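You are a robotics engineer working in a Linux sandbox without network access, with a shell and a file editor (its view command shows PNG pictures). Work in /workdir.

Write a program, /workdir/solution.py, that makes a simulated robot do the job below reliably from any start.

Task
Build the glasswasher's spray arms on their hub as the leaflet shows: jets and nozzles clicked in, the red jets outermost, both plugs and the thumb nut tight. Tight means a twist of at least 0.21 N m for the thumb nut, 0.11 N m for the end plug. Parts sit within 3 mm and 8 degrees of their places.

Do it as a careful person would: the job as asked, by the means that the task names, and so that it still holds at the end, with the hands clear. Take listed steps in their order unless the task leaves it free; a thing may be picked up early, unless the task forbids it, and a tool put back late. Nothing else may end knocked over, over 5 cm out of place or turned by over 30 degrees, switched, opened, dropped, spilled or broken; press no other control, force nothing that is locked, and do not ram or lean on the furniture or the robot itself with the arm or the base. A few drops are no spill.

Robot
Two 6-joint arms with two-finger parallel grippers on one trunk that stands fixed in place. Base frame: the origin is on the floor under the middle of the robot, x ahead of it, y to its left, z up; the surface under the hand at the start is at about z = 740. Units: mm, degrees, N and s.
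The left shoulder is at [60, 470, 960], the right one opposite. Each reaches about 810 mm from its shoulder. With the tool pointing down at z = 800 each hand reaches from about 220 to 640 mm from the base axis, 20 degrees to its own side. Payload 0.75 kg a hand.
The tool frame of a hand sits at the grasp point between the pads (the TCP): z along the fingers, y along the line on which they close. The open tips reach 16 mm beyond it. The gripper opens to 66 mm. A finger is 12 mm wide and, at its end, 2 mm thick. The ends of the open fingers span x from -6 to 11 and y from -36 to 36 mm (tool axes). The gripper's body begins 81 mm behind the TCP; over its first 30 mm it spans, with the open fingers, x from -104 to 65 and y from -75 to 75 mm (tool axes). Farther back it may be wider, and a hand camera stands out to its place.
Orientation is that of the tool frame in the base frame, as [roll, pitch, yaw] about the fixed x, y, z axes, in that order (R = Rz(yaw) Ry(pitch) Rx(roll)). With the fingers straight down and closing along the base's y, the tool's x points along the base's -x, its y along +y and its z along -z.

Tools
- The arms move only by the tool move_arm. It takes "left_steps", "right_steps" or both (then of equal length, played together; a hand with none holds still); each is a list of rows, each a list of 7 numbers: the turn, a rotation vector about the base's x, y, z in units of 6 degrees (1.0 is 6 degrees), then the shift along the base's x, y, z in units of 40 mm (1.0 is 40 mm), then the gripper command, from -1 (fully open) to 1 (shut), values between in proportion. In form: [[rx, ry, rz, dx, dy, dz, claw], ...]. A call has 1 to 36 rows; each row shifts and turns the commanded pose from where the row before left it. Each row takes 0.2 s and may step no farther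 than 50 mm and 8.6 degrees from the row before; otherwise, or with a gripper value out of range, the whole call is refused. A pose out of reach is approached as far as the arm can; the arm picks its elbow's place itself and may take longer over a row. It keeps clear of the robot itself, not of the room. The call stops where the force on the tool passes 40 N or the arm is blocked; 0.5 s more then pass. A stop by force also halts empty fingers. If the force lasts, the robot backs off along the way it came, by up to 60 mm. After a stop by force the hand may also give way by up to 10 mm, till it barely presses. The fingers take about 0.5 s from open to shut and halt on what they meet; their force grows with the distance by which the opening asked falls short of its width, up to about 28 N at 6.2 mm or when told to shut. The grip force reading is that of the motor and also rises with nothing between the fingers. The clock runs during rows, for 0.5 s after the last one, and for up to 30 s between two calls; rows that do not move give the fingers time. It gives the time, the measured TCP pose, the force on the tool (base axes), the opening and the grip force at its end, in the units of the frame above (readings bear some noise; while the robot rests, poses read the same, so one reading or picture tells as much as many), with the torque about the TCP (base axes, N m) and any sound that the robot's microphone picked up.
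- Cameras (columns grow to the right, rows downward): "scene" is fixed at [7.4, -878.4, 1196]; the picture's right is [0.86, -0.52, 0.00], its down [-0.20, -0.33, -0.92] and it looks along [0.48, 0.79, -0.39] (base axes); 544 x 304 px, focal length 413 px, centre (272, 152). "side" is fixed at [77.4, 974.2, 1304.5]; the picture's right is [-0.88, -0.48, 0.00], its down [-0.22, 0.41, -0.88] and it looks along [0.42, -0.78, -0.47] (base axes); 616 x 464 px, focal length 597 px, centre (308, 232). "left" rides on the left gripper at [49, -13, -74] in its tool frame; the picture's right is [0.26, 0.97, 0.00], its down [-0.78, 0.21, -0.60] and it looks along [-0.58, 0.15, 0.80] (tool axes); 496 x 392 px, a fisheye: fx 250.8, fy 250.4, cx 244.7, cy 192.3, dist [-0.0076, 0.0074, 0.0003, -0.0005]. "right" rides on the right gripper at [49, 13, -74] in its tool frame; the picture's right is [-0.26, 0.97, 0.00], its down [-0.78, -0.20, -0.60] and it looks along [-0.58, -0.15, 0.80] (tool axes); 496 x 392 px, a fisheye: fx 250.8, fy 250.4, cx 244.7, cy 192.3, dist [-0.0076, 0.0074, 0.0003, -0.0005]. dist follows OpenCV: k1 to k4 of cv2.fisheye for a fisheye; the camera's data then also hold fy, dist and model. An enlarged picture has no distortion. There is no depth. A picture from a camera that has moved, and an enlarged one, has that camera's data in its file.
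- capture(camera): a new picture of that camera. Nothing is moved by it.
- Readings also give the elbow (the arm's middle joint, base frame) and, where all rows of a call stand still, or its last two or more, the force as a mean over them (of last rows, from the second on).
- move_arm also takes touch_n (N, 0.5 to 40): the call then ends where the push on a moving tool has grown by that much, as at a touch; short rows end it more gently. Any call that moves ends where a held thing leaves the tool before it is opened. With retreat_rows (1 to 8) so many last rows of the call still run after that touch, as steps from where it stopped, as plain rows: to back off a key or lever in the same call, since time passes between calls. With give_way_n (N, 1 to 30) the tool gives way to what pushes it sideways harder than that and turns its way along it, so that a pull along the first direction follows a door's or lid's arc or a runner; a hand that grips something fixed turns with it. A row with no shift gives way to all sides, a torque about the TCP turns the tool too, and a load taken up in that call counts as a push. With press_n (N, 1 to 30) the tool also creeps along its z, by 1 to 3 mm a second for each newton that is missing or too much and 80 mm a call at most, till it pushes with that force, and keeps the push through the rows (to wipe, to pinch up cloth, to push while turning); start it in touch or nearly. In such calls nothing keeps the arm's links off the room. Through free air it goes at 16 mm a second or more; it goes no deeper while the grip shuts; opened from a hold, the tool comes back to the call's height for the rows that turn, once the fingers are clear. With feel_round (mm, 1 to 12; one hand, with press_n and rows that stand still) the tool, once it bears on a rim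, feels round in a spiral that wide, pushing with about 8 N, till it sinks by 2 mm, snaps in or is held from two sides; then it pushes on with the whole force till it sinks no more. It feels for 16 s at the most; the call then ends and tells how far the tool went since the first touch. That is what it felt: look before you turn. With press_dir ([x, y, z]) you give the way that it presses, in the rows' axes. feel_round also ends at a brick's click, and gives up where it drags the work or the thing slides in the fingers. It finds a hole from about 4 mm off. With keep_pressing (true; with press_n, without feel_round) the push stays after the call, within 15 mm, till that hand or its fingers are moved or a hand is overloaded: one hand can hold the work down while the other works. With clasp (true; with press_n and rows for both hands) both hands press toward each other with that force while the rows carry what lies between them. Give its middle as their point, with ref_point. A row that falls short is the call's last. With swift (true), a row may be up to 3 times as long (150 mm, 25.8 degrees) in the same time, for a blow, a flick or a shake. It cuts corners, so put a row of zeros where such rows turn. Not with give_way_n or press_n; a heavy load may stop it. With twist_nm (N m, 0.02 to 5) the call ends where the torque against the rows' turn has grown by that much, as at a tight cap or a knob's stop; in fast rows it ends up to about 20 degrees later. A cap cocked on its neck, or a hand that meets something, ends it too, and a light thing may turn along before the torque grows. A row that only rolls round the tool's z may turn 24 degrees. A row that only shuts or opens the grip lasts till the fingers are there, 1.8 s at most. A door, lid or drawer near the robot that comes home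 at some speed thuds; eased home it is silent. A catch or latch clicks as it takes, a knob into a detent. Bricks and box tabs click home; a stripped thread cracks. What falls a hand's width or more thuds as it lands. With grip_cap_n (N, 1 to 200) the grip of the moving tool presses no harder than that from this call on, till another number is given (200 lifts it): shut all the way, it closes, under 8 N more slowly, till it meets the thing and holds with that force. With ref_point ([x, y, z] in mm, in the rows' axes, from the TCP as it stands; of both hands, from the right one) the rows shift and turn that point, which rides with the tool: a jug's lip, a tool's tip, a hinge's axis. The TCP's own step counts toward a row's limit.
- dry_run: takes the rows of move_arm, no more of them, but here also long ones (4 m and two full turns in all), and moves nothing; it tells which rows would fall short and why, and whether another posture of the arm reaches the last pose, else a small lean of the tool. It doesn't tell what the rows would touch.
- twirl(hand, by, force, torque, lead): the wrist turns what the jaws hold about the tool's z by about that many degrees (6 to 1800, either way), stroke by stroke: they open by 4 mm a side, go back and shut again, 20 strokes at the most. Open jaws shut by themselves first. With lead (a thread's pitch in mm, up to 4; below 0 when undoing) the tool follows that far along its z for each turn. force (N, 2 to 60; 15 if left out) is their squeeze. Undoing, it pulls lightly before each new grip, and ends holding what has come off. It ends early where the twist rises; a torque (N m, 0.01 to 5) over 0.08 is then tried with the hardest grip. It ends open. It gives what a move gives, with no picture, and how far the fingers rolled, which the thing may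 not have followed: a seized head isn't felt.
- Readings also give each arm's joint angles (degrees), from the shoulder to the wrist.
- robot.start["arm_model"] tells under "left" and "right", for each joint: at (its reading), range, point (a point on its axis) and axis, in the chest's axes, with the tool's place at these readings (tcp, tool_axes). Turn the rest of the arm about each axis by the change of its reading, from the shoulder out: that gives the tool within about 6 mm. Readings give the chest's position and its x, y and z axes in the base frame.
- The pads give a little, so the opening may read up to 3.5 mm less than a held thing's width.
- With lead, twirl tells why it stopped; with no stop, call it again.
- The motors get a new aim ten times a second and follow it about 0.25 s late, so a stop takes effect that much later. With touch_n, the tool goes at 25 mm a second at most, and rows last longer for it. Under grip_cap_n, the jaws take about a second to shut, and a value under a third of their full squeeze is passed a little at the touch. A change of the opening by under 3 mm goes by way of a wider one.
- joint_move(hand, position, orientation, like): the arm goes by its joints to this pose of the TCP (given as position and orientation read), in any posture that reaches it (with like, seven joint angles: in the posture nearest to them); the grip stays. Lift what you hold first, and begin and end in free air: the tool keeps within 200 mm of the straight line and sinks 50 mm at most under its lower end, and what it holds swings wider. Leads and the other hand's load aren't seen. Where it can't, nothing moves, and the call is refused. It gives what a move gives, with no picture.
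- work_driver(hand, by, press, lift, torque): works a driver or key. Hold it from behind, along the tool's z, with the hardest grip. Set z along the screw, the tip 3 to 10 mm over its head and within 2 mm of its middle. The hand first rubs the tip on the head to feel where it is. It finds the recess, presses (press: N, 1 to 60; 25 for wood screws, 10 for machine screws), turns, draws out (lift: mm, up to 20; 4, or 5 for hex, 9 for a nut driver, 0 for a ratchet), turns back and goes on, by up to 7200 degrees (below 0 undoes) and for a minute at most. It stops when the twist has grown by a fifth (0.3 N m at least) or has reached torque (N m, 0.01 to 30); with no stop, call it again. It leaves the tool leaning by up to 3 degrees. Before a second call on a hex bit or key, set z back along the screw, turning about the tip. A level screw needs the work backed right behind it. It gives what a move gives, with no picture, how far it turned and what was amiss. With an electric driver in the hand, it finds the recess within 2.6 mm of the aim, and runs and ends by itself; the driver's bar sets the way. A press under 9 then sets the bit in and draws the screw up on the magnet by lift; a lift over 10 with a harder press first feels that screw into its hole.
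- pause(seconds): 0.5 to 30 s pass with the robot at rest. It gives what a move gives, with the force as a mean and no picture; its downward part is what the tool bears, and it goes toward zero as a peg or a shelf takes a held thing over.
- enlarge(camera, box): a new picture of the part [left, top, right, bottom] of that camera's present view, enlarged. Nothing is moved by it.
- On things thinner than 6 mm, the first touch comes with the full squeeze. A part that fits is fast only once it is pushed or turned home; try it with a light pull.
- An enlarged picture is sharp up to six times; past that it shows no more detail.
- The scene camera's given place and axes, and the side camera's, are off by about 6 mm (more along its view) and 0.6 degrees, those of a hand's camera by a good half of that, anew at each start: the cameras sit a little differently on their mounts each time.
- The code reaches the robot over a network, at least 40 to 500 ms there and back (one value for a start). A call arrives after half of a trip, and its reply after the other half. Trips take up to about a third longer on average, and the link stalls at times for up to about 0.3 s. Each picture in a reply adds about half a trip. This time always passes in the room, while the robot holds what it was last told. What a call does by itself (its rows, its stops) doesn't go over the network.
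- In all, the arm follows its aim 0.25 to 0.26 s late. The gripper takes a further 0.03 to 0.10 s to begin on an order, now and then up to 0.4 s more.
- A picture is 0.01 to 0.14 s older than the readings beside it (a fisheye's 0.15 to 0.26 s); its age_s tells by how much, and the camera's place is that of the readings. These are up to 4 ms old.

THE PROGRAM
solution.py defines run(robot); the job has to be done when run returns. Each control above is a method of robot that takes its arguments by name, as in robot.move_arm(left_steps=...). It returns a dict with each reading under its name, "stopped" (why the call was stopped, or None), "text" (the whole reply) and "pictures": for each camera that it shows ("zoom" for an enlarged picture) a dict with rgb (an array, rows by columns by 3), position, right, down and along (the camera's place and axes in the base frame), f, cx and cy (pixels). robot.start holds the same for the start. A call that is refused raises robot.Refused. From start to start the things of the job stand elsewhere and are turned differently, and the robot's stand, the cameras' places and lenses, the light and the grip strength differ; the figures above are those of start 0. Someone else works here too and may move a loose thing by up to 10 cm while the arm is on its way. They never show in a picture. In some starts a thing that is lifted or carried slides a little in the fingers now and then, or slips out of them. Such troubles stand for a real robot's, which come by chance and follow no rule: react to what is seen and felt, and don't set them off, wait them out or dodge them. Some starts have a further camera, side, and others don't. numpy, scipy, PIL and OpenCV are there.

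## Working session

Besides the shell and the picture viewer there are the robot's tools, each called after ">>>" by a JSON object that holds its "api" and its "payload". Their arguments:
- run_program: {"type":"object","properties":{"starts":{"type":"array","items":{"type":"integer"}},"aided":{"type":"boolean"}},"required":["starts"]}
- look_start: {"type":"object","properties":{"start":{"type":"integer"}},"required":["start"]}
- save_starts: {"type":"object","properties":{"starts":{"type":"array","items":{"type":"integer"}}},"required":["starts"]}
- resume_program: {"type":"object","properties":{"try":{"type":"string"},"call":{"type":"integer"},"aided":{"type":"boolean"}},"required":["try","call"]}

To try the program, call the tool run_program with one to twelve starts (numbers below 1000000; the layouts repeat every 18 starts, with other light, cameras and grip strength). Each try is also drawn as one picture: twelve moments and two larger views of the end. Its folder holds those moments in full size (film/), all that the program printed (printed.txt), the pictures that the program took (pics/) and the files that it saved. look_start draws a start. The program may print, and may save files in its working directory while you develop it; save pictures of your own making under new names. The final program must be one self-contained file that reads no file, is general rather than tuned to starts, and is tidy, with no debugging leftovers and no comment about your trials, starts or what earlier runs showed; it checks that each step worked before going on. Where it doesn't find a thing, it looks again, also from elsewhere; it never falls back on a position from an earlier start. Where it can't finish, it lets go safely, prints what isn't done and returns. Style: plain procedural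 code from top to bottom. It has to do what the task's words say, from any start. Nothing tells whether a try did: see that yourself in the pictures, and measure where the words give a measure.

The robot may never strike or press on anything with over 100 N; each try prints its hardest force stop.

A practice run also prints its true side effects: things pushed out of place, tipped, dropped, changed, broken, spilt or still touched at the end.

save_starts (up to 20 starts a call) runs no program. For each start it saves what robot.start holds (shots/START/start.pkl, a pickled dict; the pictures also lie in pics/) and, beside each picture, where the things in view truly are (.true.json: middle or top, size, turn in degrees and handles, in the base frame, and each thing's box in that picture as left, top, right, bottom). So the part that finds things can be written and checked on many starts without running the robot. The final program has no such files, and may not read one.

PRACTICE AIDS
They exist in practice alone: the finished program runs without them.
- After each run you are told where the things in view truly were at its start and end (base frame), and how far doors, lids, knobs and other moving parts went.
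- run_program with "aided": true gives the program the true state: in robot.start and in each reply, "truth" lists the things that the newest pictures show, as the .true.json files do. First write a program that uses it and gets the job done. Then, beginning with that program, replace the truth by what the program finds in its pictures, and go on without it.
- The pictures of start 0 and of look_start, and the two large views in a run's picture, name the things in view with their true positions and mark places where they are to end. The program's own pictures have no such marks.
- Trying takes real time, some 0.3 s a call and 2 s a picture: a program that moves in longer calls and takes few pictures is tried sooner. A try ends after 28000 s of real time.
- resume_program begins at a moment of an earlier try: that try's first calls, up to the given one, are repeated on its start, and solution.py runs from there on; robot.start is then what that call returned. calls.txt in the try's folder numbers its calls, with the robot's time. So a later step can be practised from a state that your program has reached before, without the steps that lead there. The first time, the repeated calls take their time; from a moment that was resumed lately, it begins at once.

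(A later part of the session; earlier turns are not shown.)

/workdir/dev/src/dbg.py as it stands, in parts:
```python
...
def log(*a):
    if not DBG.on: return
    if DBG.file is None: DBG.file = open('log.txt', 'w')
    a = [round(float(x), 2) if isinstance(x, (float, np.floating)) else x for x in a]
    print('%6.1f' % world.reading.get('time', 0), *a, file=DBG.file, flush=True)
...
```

```bash
cd /workdir/dev; cat src/c_fit.py; sed -n 60,183p src/d_things.py; cat ed.py
```

```text
# ---------------------------------------------------------------- solids

def circle(radius, x=0.0, y=0.0, count=32):
    return [x, y] + radius * heading(np.arange(count) * 360 / count)[:, :2]


def rectangle(length, width, corner=0.01):
    arcs = [heading(np.linspace(start, start + 90, 5))[:, :2] * corner
            + np.sign(heading(start + 45)[:2]) * [length / 2 - corner, width / 2 - corner] for start in range(0, 360, 90)]
    return np.vstack(arcs)


def edge_of(outline, height, step):
    """Evenly spaced points and their tangents along a closed outline at a height."""
    loop = np.vstack([outline, outline[:1]])
    lengths = np.r_[0, np.cumsum(norm(np.diff(loop, axis=0)) + 1e-9)]
    count = max(20, int(lengths[-1] / step))
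    at = (np.arange(count) + 0.5) * lengths[-1] / count
    points = np.c_[along(loop, lengths, at), np.full(count, height)]
    ahead = along(loop, lengths, at + 0.45 * min(2, at[0])) - along(loop, lengths, at - 0.45 * min(2, at[0]))
    return np.hstack([points, unit(np.c_[ahead, np.zeros(count)])])


def section(outlines, cell):
    """A raster of the area inside the first outline and outside the others."""
    corner = outlines[0].min(0) - 2 * cell
    raster = np.zeros(((outlines[0].max(0) - corner) / cell + 3).astype(int)[::-1], np.uint8)
    cv2.fillPoly(raster, [np.round((outline - corner) / cell * 16).astype(np.int32) for outline in outlines], 1, shift=4)
    return Record(raster=cv2.erode(raster, np.ones((3, 3))), corner=corner, cell=cell)


def lathe(profile, marks=(), step=2.5, smooth=()):
    """A solid of revolution from its (radius, height) outline; marks are further circles on its surface."""
    profile = np.array(profile, float)
    circles = [point for i, point in enumerate(profile) if point[0] > 0 and i not in smooth] + list(marks)
    walls = [(a, b) for a, b in zip(profile[:-1], profile[1:]) if b[1] - a[1] > 1.5 and min(a[0], b[0]) > 0]
    return Record(round=True, walls=walls, step=step, section=section([profile - [0.5, 0] * (profile[:, :1] == 0)], 0.15),
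                  edges=np.vstack([edge_of(circle(radius, count=96), height, step) for radius, height in circles]))


def veil(profile):
    """A solid of revolution that shows no edges and only hides things, under a sheet too thin for that."""
    return Record(round=True, walls=[], section=section([profile], 0.15), edges=np.zeros((0, 6)))


def prism(outline, low, high, holes=(), step=4.0, foot=True):
    """An upright solid with holes that open at its top."""
    edges = [edge_of(outline, high, step)] + [edge_of(hole, high, step / 2) for hole in holes]
    return Record(round=False, walls=[], low=low, high=high, section=section([outline], 0.3),
                  edges=np.vstack(edges + [edge_of(outline, low, 2 * step)] * foot))


def inside(solid, points):
    flat = np.stack([norm(points[..., :2]), points[..., 2]], -1) if solid.round else points[..., :2]
    cut = solid.section
    cells = np.clip(np.round((flat - cut.corner) / cut.cell).astype(int), 0, np.array(cut.raster.shape[::-1]) - 1)
    filled = cut.raster[cells[..., 1], cells[..., 0]] > 0
    return filled if solid.round else filled & (points[..., 2] > solid.low + 0.1) & (points[..., 2] < solid.high - 0.1)


def outline_seen_from(solid, eye):
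    """The solid's edges, and the lines along which its round walls turn away from the eye."""
    edges = [solid.edges]
    for (r0, z0), (r1, z1) in solid.walls:
        cosine = (r0 + (r1 - r0) / (z1 - z0) * (eye[2] - z0)) / (norm(eye[:2]) + 1e-9)
        share = np.linspace(0, 1, int((z1 - z0) / solid.step * 2) + 3)[1:-1, None]
        for side in (-1, 1) if abs(cosine) < 1 else ():
            out = heading(bearing(eye) + side * np.degrees(np.arccos(cosine)))
            foot, line = r0 * out + z0 * UP, (r1 - r0) * out + (z1 - z0) * UP
            edges.append(np.hstack([foot + share * line, 0 * share + unit(line)]))
    return np.vstack(edges)


def hidden(points, eye, things):
    """Which points lie behind one of the things, as seen from the eye."""
    strides = np.r_[0.6, 1.2, 2, 3, 4.5, 6, 8, 10, 12.5, 15:40:3, 42:270:6]
    line = points[:, None] + strides[:, None] * unit(eye - points)[:, None]
    covered = np.zeros(len(points), bool)
    for thing in things:
        near = norm(line - thing.place) < thing.shape.reach
        local, filled = (line[near] - thing.place) @ thing.axes, np.zeros(near.shape, bool)
        filled[near] = np.any([inside(solid, local) for solid in thing.shape.solids], 0)
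        covered |= filled.any(1)
    return covered


def sample(image, pixels):
    """Image values between pixels, for an array of pixels of any shape."""
    flat = pixels.reshape(-1, 2).astype(np.float32)
    padded = np.resize(flat, (len(flat) // 1000 + 1, 1000, 2))
    values = cv2.remap(image, padded, None, cv2.INTER_LINEAR, borderMode=cv2.BORDER_CONSTANT)
    return values.reshape((-1,) + image.shape[2:])[:len(flat)].reshape(pixels.shape[:-1] + image.shape[2:])


def visible_edges(thing, view, things):
    """Edge points of the thing that none of the things hides, their pixels and the edges' normals in the picture."""
    eye = (view.place - thing.place) @ thing.axes
    edges = np.vstack([outline_seen_from(solid, eye) for solid in thing.shape.solids])
    points, tangents = thing.place + edges[:, :3] @ thing.axes.T, edges[:, 3:] @ thing.axes.T
    pixels = project(view, points)
    shown = (sample(usable(view), pixels) == 255) & ((points - view.place) @ view.axes[:, 2] > 20)
    shown[shown] = ~hidden(points[shown], view.place, things)
    ahead = unit(project(view, points[shown] + 0.1 * tangents[shown]) - pixels[shown])
    return points[shown], pixels[shown], ahead[:, ::-1] * [1, -1]


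# ---------------------------------------------------------------- fitting shapes to pictures

def brightness(rgb):
    """Colours on a scale on which a change of light is about a shift."""
    return np.log(rgb.astype(np.float32) + 25)


def edge_field(image, faint):
    """Each pixel's edge strength from 0 to 1, as a vector at twice the angle of the edge's normal."""
    dx, dy = (cv2.Scharr(image, -1, *order, scale=1 / 32).reshape(image.shape[:2] + (-1,)) for order in ((1, 0), (0, 1)))
    xx, yy, xy = (dx * dx).mean(2), (dy * dy).mean(2), (dx * dy).mean(2)
    return np.dstack([xx - yy, 2 * xy]) / (xx + yy + faint ** 2)[..., None]


def doubled(normals):
    return np.stack([normals[..., 0] ** 2 - normals[..., 1] ** 2, 2 * normals[..., 0] * normals[..., 1]], -1)


def usable(view):
    if not hasattr(view, "usable"):
        view.usable = clear_of_fingers(view, 0.9)
    return view.usable


def prepare(view):
    if not hasattr(view, "field"):
        view.smooth = cv2.GaussianBlur(brightness(view.rgb), (0, 0), 1.1 if view.lens.dist is None else 0.6)
        slope = cv2.Scharr(view.smooth, -1, 1, 0, scale=1 / 32)
        view.faint = max(0.003, 3.5 * float(np.median(np.abs(slope[usable(view) > 0])))) if usable(view).any() else 1.0
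        view.field = edge_field(view.smooth, 2 * view.faint) * (usable(view) > 0)[..., None]


def moved(thing, change, frame, pivot):
    """The thing shifted along and turned about the frame's axes, by mm and degrees."""
    rotation = turn(frame @ change[3:])
    return Record(**{**vars(thing), "axes": rotation @ thing.axes,
                     "place": pivot + frame @ change[:3] + rotation @ (thing.place - pivot)})


def pixel_slopes(view, points, pixels, frame, pivot):
    """How the pixels move with each of the six ways of moving."""
    steps = [np.broadcast_to(axis, points.shape) for axis in frame.T]
    steps += [np.cross(np.radians(axis), points - pivot) for axis in frame.T]
    return np.stack([(project(view, points + 0.05 * step) - pixels) / 0.05 for step in steps], -1)


def nearest_edges(view, pixels, normals, reach):
    """Distance along each normal to the most likely edge of the picture, and that edge's strength."""
    offsets = np.arange(-reach - 1, reach + 1.1, 0.5)
    line = pixels[:, None] + offsets[:, None] * normals[:, None]
    profile = sum(sample(view.smooth, line + side * normals[:, None, ::-1] * [1, -1]) for side in (-1.5, 0, 1.5)) / 3
    slope = np.sqrt(((profile[:, 2:] - profile[:, :-2]) ** 2).mean(2))
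    before, here, after = slope[:, :-2], slope[:, 1:-1], slope[:, 2:]
    strength = here ** 2 / (here ** 2 + (1.5 * view.faint) ** 2) * ((here >= before) & (here > after))
    strength = strength * (sample(usable(view), line[:, 2:-2]) > 127)
    best = (strength * here ** 0.3 * np.exp(-(offsets[2:-2] / reach) ** 2)).argmax(1)[:, None]
    before, here, after, strength = (np.take_along_axis(a, best, 1)[:, 0] for a in (before, here, after, strength))
    between = np.clip((before - after) / np.minimum(2 * (before - 2 * here + after), -1e-9), -0.5, 0.5)
    return offsets[2:-2][best[:, 0]] + 0.5 * between, strength


def fit(thing, views, spread, frame=np.eye(3), others=(), riders=(), tries=400):
    """The pose near the thing's, within the six spreads, whose edges lie best on those of the pictures.

    Others may hide it, riders move with it. Returns a copy of the thing; its support is the share of the
    edge points that found an edge.
    """
    spread, total = np.array(spread, float) + 1e-4, np.zeros(6)
    pivot, others, chance = thing.place + thing.shape.middle * thing.axes[:, 2], list(others), np.random.default_rng(0)
    for view in views:
        prepare(view)

    def look():
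        group, seen = [moved(member, total, frame, pivot) for member in (thing, *riders)], []
        for view in views:
            points, pixels, normals = map(np.vstack, zip(*[visible_edges(member, view, group + others) for member in group]))
            if len(points) > 8:
                seen.append((view, pixels, normals, pixel_slopes(view, points, pixels, frame, pivot + frame @ total[:3])))
        return seen

    width = np.diag(spread)
    for stage in range(7 if tries else 0):
        if stage in (0, 2, 4):
            seen, centre = look(), total.copy()
        guesses = total + np.vstack([np.zeros(6), chance.normal(size=(tries * (3 if stage == 0 else 1), 6)) @ width])
        score, count = np.zeros(len(guesses)), 1
        for view, pixels, normals, slopes in seen:
            stride = len(pixels) * len(seen) // 500 + 1
            pixels, normals, slopes = pixels[::stride], normals[::stride], slopes[::stride]
            blur = np.clip(0.2 * np.sqrt((((normals[:, None] @ slopes)[:, 0] @ width.T) ** 2).sum(1).mean()), 0.6, 6)
            field = cv2.GaussianBlur(view.field, (0, 0), blur) * max(1.0, blur / 2)
            at = pixels + np.einsum("nij,gj->gni", slopes, guesses - centre, optimize=True)
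            score, count = score + np.einsum("gni,ni->g", sample(field, at), doubled(normals)), count + len(pixels)
        order = np.argsort(0.002 * ((guesses / spread) ** 2).sum(1) - score / count)
        total, elite = guesses[order[0]], guesses[order[:16]]
        width = np.linalg.cholesky((elite - total).T @ (elite - total) / 32 + 0.12 * width.T @ width).T
    support, count = 0.0, 0
    for reach in (4, 3, 2.5, 2):
        seen = look()
        if not seen:
            break
        found = [nearest_edges(view, pixels, normals, reach) for view, pixels, normals, _ in seen]
        gaps, strength = (np.concatenate(column) for column in zip(*found))
        slopes, step = np.vstack([(normals[:, None] @ slopes)[:, 0] for *_, normals, slopes in seen]), np.zeros(6)
        for _ in range(5):
            weight = strength / (1 + ((gaps - slopes @ step) / (0.4 * reach)) ** 2) ** 2
            normal = slopes.T @ (weight[:, None] * slopes) / 4 + np.diag(spread ** -2.0)
            step = np.linalg.solve(normal, slopes.T @ (weight * gaps) / 4 - total / spread ** 2)
        total, count = total + step, len(gaps)
        support = float(np.mean(strength * np.exp(-((gaps - slopes @ step) / 1.5) ** 2)))
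    result = moved(thing, total, frame, pivot)
    result.support, result.count = support, count
    debug_fit([moved(member, total, frame, pivot) for member in (thing, *riders)], views, others)  #DBG
    return result


SHAPES = {
    "hub": shape_of([prism(rectangle(200, 140, 2), 0, 10), lathe([(0, 10), (18, 10), (18, 48), (15, 54), (0, 54)], step=2),
                     prism(spindle(10, 7.2), 54, 127, step=1.5), prism(spindle(8, 5.2), 127, 130, step=1.5, foot=False),
                     lathe([(0, 130), (4, 130), (4, 151), (3, 152), (0, 152)], step=1.5)],
                    [block(200, 140, 2, 0, 10), drum(18, 10, 54), drum(10, 54, 130), drum(4, 130, 152)], middle=10),
    "table": shape_of([prism(rectangle(600, 1200), -1, 0, step=10, foot=False)], [block(600, 1200, 0, -40, 0)]),
    "ground": space(3000, 3000, -200, 0),
    "crossbar": space(260, 1260, 0, 110),
    "leaflet": space(330, 460, -100, 0),
    "round the plate": space(224, 164, 0, 1),
    "under the wash arm": space(400, 96, 0, 1),
    "under the rinse arm": space(76, 310, 0, 1),
    "boss": shape_of([lathe([(0, 10), (18, 10), (18, 48), (0, 48)])], [drum(18, 10, 54)], width=36, band=(16, 30)),
    "spot": shape_of([lathe([(0, 0), (4, 0), (4, 1), (0, 1)])], [drum(4, 0, 1)], width=0, band=(0, 1)),
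    "mat tray": tray(384, 240, 8, 13),
    "steel tray": tray(326, 232, 4, 11),
    "rack": shape_of([prism(rectangle(140, 190, 5), 0, 10, step=6, foot=False)], [block(140, 190, 5, 0, 10)]),
    "scrap screen": shape_of([lathe(SCREEN, step=3), veil(rectangle(35, 7) + [38, -3.6])],
                             [drum(58.5, 0, 2), drum(58.5, 0, 8.3, 4), drum(23.6, 0, 26)], width=47.2, band=(6, 26)),
    "bearing ring": bush([(10.5, 0), (20, 0), (20, 12), (11.5, 12), (10.5, 11)], None),
    "spacer sleeve": bush([(10.35, 0), (15, 0), (15, 26), (11.35, 26), (10.35, 25.2)], 143),
    "thrust washer": bush([(4.5, 0), (15, 0), (15, 8), (5.5, 8), (4.5, 7)], 25),
    "thumb nut": bush([(0, 0), (16, 0), (16, 16.7), (16, 18.7), (0, 20)], 42),
    "wash arm": spray_arm(360, 46, 17.5, 22, (20.8, 14.8), [(48, 5.8), (80, 5.8), (112, 5.8), (162, 8.4)]),
    "rinse arm": spray_arm(280, 36, 11, 16, (14.8, 20.8), [(60, 4.6), (115, 4.6)]),
    "end plug": stemmed(PLUG, "black", smooth=[5]),
    "blue jet": stemmed(JET, 221, [(3.15, 22.9)]),
    "red jet": stemmed(JET, 2, [(3.15, 22.9)]),
    "nozzle": stemmed(NOZZLE, 47, [(2.45, 21.2)]),
}
FLOORS = {"mat tray": 8, "steel tray": 4, "rack": 14, "hub": 11}

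# The leaflet's steps: the part, the step whose part carries it (None: the hub), and its place and turn on that.
WASH_ARM, RINSE_ARM = 2, 12
ARM_PLAY = 4.5  # degrees by which an arm turns on the spindle
STEPS = ([("scrap screen", None, (0, 0, 12), 0), ("bearing ring", None, (0, 0, 54), 0), ("wash arm", None, (0, 0, 66), 0)]
         + [("end plug", WASH_ARM, (x, 0, 11.9), 0) for x in (-162, 162)]
         + [("red jet", WASH_ARM, (x, 0, 13.5), 0) for x in (-112, 112)]
         + [("blue jet", WASH_ARM, (x, 0, 13.5), 0) for x in (-48, 48, -80, 80)]
         + [("spacer sleeve", None, (0, 0, 88), 0), ("rinse arm", None, (0, 0, 114), 90)]
         + [("nozzle", RINSE_ARM, (x, 0, 8.1), 0) for x in (-60, 60, -115, 115)]
         + [("thrust washer", None, (0, 0, 130), 0), ("thumb nut", None, (0, 0, 138), 0)])


def new_thing(kind, place, axes=np.eye(3)):
    return Record(kind=kind, shape=SHAPES[kind], place=np.array(place, float), axes=axes, proud=0.0, turned=0.0,
                  looks=0)


def posed(thing, place, axes):
    return Record(**{**vars(thing), "place": place, "axes": axes})


def move_to(thing, pose):
    thing.place, thing.axes = pose.place, pose.axes


def carrier_of(step):
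    """What the step's part goes on: as it was seen if it is fitted, else where it is going to be."""
    under = STEPS[step][1]
    return world.hub if under is None else world.fitted.get(under) or seat_of(under)


def seat_of(step):
    (kind, _, place, yaw), carrier = STEPS[step], carrier_of(step)
    return new_thing(kind, carrier.place + carrier.axes @ place, carrier.axes @ about(2, yaw))


def loose_for(step):
    return [part for part in world.loose if part.kind == STEPS[step][0]]


def middle_of(thing):
    return thing.place + thing.shape.middle * thing.axes[..., 2]


def box_distance(a, b):
    return np.hypot(np.maximum(a, 0), np.maximum(b, 0)) + np.minimum(np.maximum(a, b), 0)


def side_distance(box, local):
    """How far points in a thing's axes lie outside the plan of one of its blocks."""
    length, width, corner, _, _, wall = box
    flat = box_distance(np.abs(local[..., 0]) - length + corner, np.abs(local[..., 1]) - width + corner) - corner
    return np.maximum(flat, -wall - flat)


def distance_to(thing, points):
    """How far the points lie outside the thing's blocks; negative inside."""
    local = (points - thing.place) @ thing.axes
    return np.min([box_distance(side_distance(box, local), np.maximum(box[3] - local[..., 2], local[..., 2] - box[4]))
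                   for box in thing.shape.blocks], 0)


def plan_distance(thing, points):
    """How far the points lie beside the thing, seen from above."""
    flat = (points[..., :2] - middle_of(thing)[:2]) @ about(2, bearing(thing.axes[:, 0]))[:2, :2]
    if thing.axes[2, 2] < 0.99 and thing.shape.round:
        return norm(flat) - max(thing.shape.spread, thing.shape.middle) - 2
    return np.min([side_distance(box, flat) for box in thing.shape.blocks], 0)


def floor_height(points, floors):
    """The height of the table, or of the tray, rack or hub's plate on it, at the points."""
    heights = np.full(points.shape[:-1], TABLE)
    for thing in floors:
        heights[plan_distance(thing, points) < 0] = TABLE + FLOORS[thing.kind]
    return heights


def is_on_spindle(part):
    return norm((part.place - world.hub.place)[:2]) < 12


def headroom(part):
    """How far a part has to rise to come free: off the spindle, or else off the table or out of its hole."""
    return max(15, is_on_spindle(part) * (world.hub.place[2] + 166 - part.place[2]))


def is_aloft(part):
    """Whether a part is up on the work and not on the table."""
    return middle_of(part)[2] > TABLE + 45


def sub(f,a,b,n=1):
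    s=open('/workdir/dev/src/'+f).read(); assert s.count(a)>=1,(f,a)
    if n: assert s.count(a)==n,(f,a,s.count(a))
    open('/workdir/dev/src/'+f,'w').write(s.replace(a,b))
def put(f,name,text):
    "replace the top-level def"
    import re
    s=open('/workdir/dev/src/'+f).read(); a=s.index('def '+name+'('); m=re.compile(r'\n\n\n(?=\S)|\n*\Z').search(s,a)
    open('/workdir/dev/src/'+f,'w').write(s[:a]+text.strip('\n')+s[m.start():])
```

```bash
cd /workdir/runs; for d in 029_* 033_*; do [ -f $d/log.txt ] && { echo -n "$d: "; awk '/LEG 0 scrap/{f=1} f&&/carrier/{printf "%s/%s ", $(NF-1), $NF} /CHECKPOINT 0 /{exit}' $d/log.txt; echo; }; done
python3 - <<'E'
import re,glob,numpy as np
L=[]
for f in glob.glob('/workdir/runs/029_*/log.txt')+glob.glob('/workdir/runs/033_*/log.txt'):
    for l in open(f):
        if '    at ' in l:
            v=re.findall(r'\[([^\]]*)\]',l)
            F=np.array(v[-1].split(),float); L.append((np.hypot(*F[:2]),f[14:25],l.strip()))
L.sort(reverse=True); print(len(L), np.percentile([a[0] for a in L],[50,90,99,99.9]))
for a in L[:14]: print(round(a[0],1),a[1],a[2])
E
sed -n 1,58p /workdir/dev/src/d_things.py
```

```text
029_start27: 0.45/383 0.59/391 
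029_start28: 0.49/382 0.64/299 
029_start29: 0.3/192 0.56/291 
029_start30: 0.23/186 0.25/142 0.62/318 
029_start31: 0.44/335 0.67/296 
029_start32: 0.32/286 0.67/312 
029_start33: 0.28/180 0.6/351 
029_start34: 0.24/215 0.24/201 0.27/204 0.61/316 
029_start35: 0.3/178 0.61/295 
029_start36: 0.25/196 0.3/117 0.58/350 
029_start37: 0.32/215 0.65/320 
029_start40: 0.35/228 0.67/437 
033_start38: 0.54/229 0.59/365 
033_start39: 0.5/85 0.53/292 
033_start41: 0.49/156 0.64/370 
033_start42: 0.71/58 0.68/306 
033_start43: 0.61/78 0.54/308 
033_start44: 0.43/266 0.57/346 
033_start46: 0.24/146 0.24/144 0.29/178 0.56/312 
033_start47: 0.46/25 0.66/287 
033_start48: 0.45/115 0.61/359 
033_start49: 0.4/132 0.63/290 
033_start50: 0.46/82 0.68/334 
033_start51: 0.52/41 0.62/334 
1414 [ 1.98242116  6.06612189 10.46138269 16.28965702]
20.9 033_start51 869.4     at 0 8  [-11.7 -15.9   3.4] pop [13.4 16.1  9.2]
17.7 033_start51 866.3     at 0 6  [-4.7 -9.2  1. ]  [10.4 14.3  4.8]
14.3 029_start29 1189.9     at 3 1.5  [-0.5 -0.3  8.3]  [ -6.4 -12.8   6. ]
13.9 029_start30 1973.4     at 3 1.5 wiggle [-0.6 -0.2  8.2]  [ -7.1 -11.9   6.1]
13.2 033_start42 1371.7     at 0 6  [-0.6 -0.3 -0.1] snap [ 7.1 11.1  4.9]
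12.7 029_start40 1521.7     at 3 1.5 wiggle [ 0.1 -0.   8.2]  [ -5.7 -11.3   2.2]
12.3 029_start37 1798.2     at 3 1.5  [-0.1 -0.1  8.3]  [ -6.5 -10.5   5.5]
12.2 033_start47 1351.9     at 3 1.5 wiggle [-0.3 -0.1  6.5]  [ -6.9 -10.1   5.8]
11.6 029_start37 1629.0     at 0 6  [ 0.   1.4 -3.9] snap [-7.5 -8.8 10. ]
11.2 033_start46 1588.7     at 0 8  [ 0.2 -0.1 -0.9] snap [ 3.5 10.6  8.7]
11.0 029_start32 825.1     at 3 3 wiggle [-0.3 -4.1  6.7]  [10.5  3.3 -1.5]
11.0 029_start31 1333.7     at 0 3 wiggle [-0.1 -1.  -1.5]  [ 8.6 -6.8  0.8]
10.9 033_start46 1587.3     at 0 6  [-0.7 -0.7  1.8]  [ 3.8 10.2  6.6]
10.8 029_start32 845.0     at 3 3 wiggle [ 0.5 -0.3  1.9]  [-7.4 -7.8  0.3]
# ---------------------------------------------------------------- the things of the job

def block(length, width, corner, low, high, wall=1e3):
    """A rounded box for keeping clear of; with a wall it is hollow."""
    return length / 2, width / 2, corner, low, high, wall


def drum(radius, low, high, wall=1e3):
    return block(2 * radius, 2 * radius, radius, low, high, wall)


def shape_of(solids, blocks, **more):
    blocks = np.array(blocks, float)
    height, spread = blocks[:, 4].max(), (norm(blocks[:, :2] - blocks[:, 2:3]) + blocks[:, 2]).max()
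    return Record(**{"solids": solids, "blocks": blocks, "height": height, "middle": height / 2, "spread": spread,
                     "reach": np.hypot(spread, height) + 1, "round": solids[0].round, "small": spread < 30, "hue": None,
                     "stem": 0.0, **more})


def stemmed(profile, hue, marks=(), smooth=()):
    """A jet, nozzle or plug: a head that the fingers hold, on a stem."""
    (radius, stem), (_, shoulder), height = profile[4], profile[5], profile[-1][1]
    return shape_of([lathe(profile, marks, 1.5, smooth)], [drum(profile[3][0], 0, stem), drum(radius, stem, height)],
                    profile=profile, hue=hue, stem=stem, width=2 * radius, band=(stem, shoulder))


def bush(profile, hue):
    radius, height = np.max(profile, 0)
    return shape_of([lathe(profile, step=2)], [drum(radius, 0, height)], profile=profile, hue=hue, width=2 * radius,
                    band=(0, height))


def spray_arm(length, width, end, height, slot, holes):
    corners = np.vstack([circle(width / 2), circle(end, length / 2 - end), circle(end, end - length / 2)])
    outline = cv2.convexHull(corners.astype(np.float32))[:, 0].astype(float)
    holes = [rectangle(*slot)] + [circle(radius, side * x) for x, radius in holes for side in (-1, 1)]
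    return shape_of([prism(outline, 0, height, holes)], [block(length, width / 2 + end, end, 0, height),
                                                         block(length / 3, width, 5, 0, height)],
                    width=width, band=(0, height))


def spindle(radius, flat):
    return np.clip(circle(radius, count=64), [-radius, -flat], [radius, flat])


def space(length, width, low, high):
    """A box that is only kept clear of."""
    return shape_of([prism(rectangle(9, 9), low, high)], [block(length, width, 0, low, high)])


def tray(length, width, floor, rim):
    return shape_of([prism(rectangle(length - 4, width - 4, 12), rim - 3, rim - 2, step=8, foot=False)],
                    [block(length, width, 12, 0, floor), block(length, width, 12, 0, rim, 5)])


JET = [(0, 0), (3.5, 0), (5, 3), (5, 8.5), (9, 8.5), (9, 19.6), (6, 22.8), (0, 22.8)]
NOZZLE = [(0, 0), (2.6, 0), (4, 2.8), (4, 7.9), (7, 7.9), (7, 18), (4, 21.1), (0, 21.1)]
PLUG = [(0, 0), (5.3, 0), (7.75, 2.5), (7.75, 10.1), (12.55, 10.1), (12.5, 29.9), (11.15, 32.4), (0, 32.4)]
```

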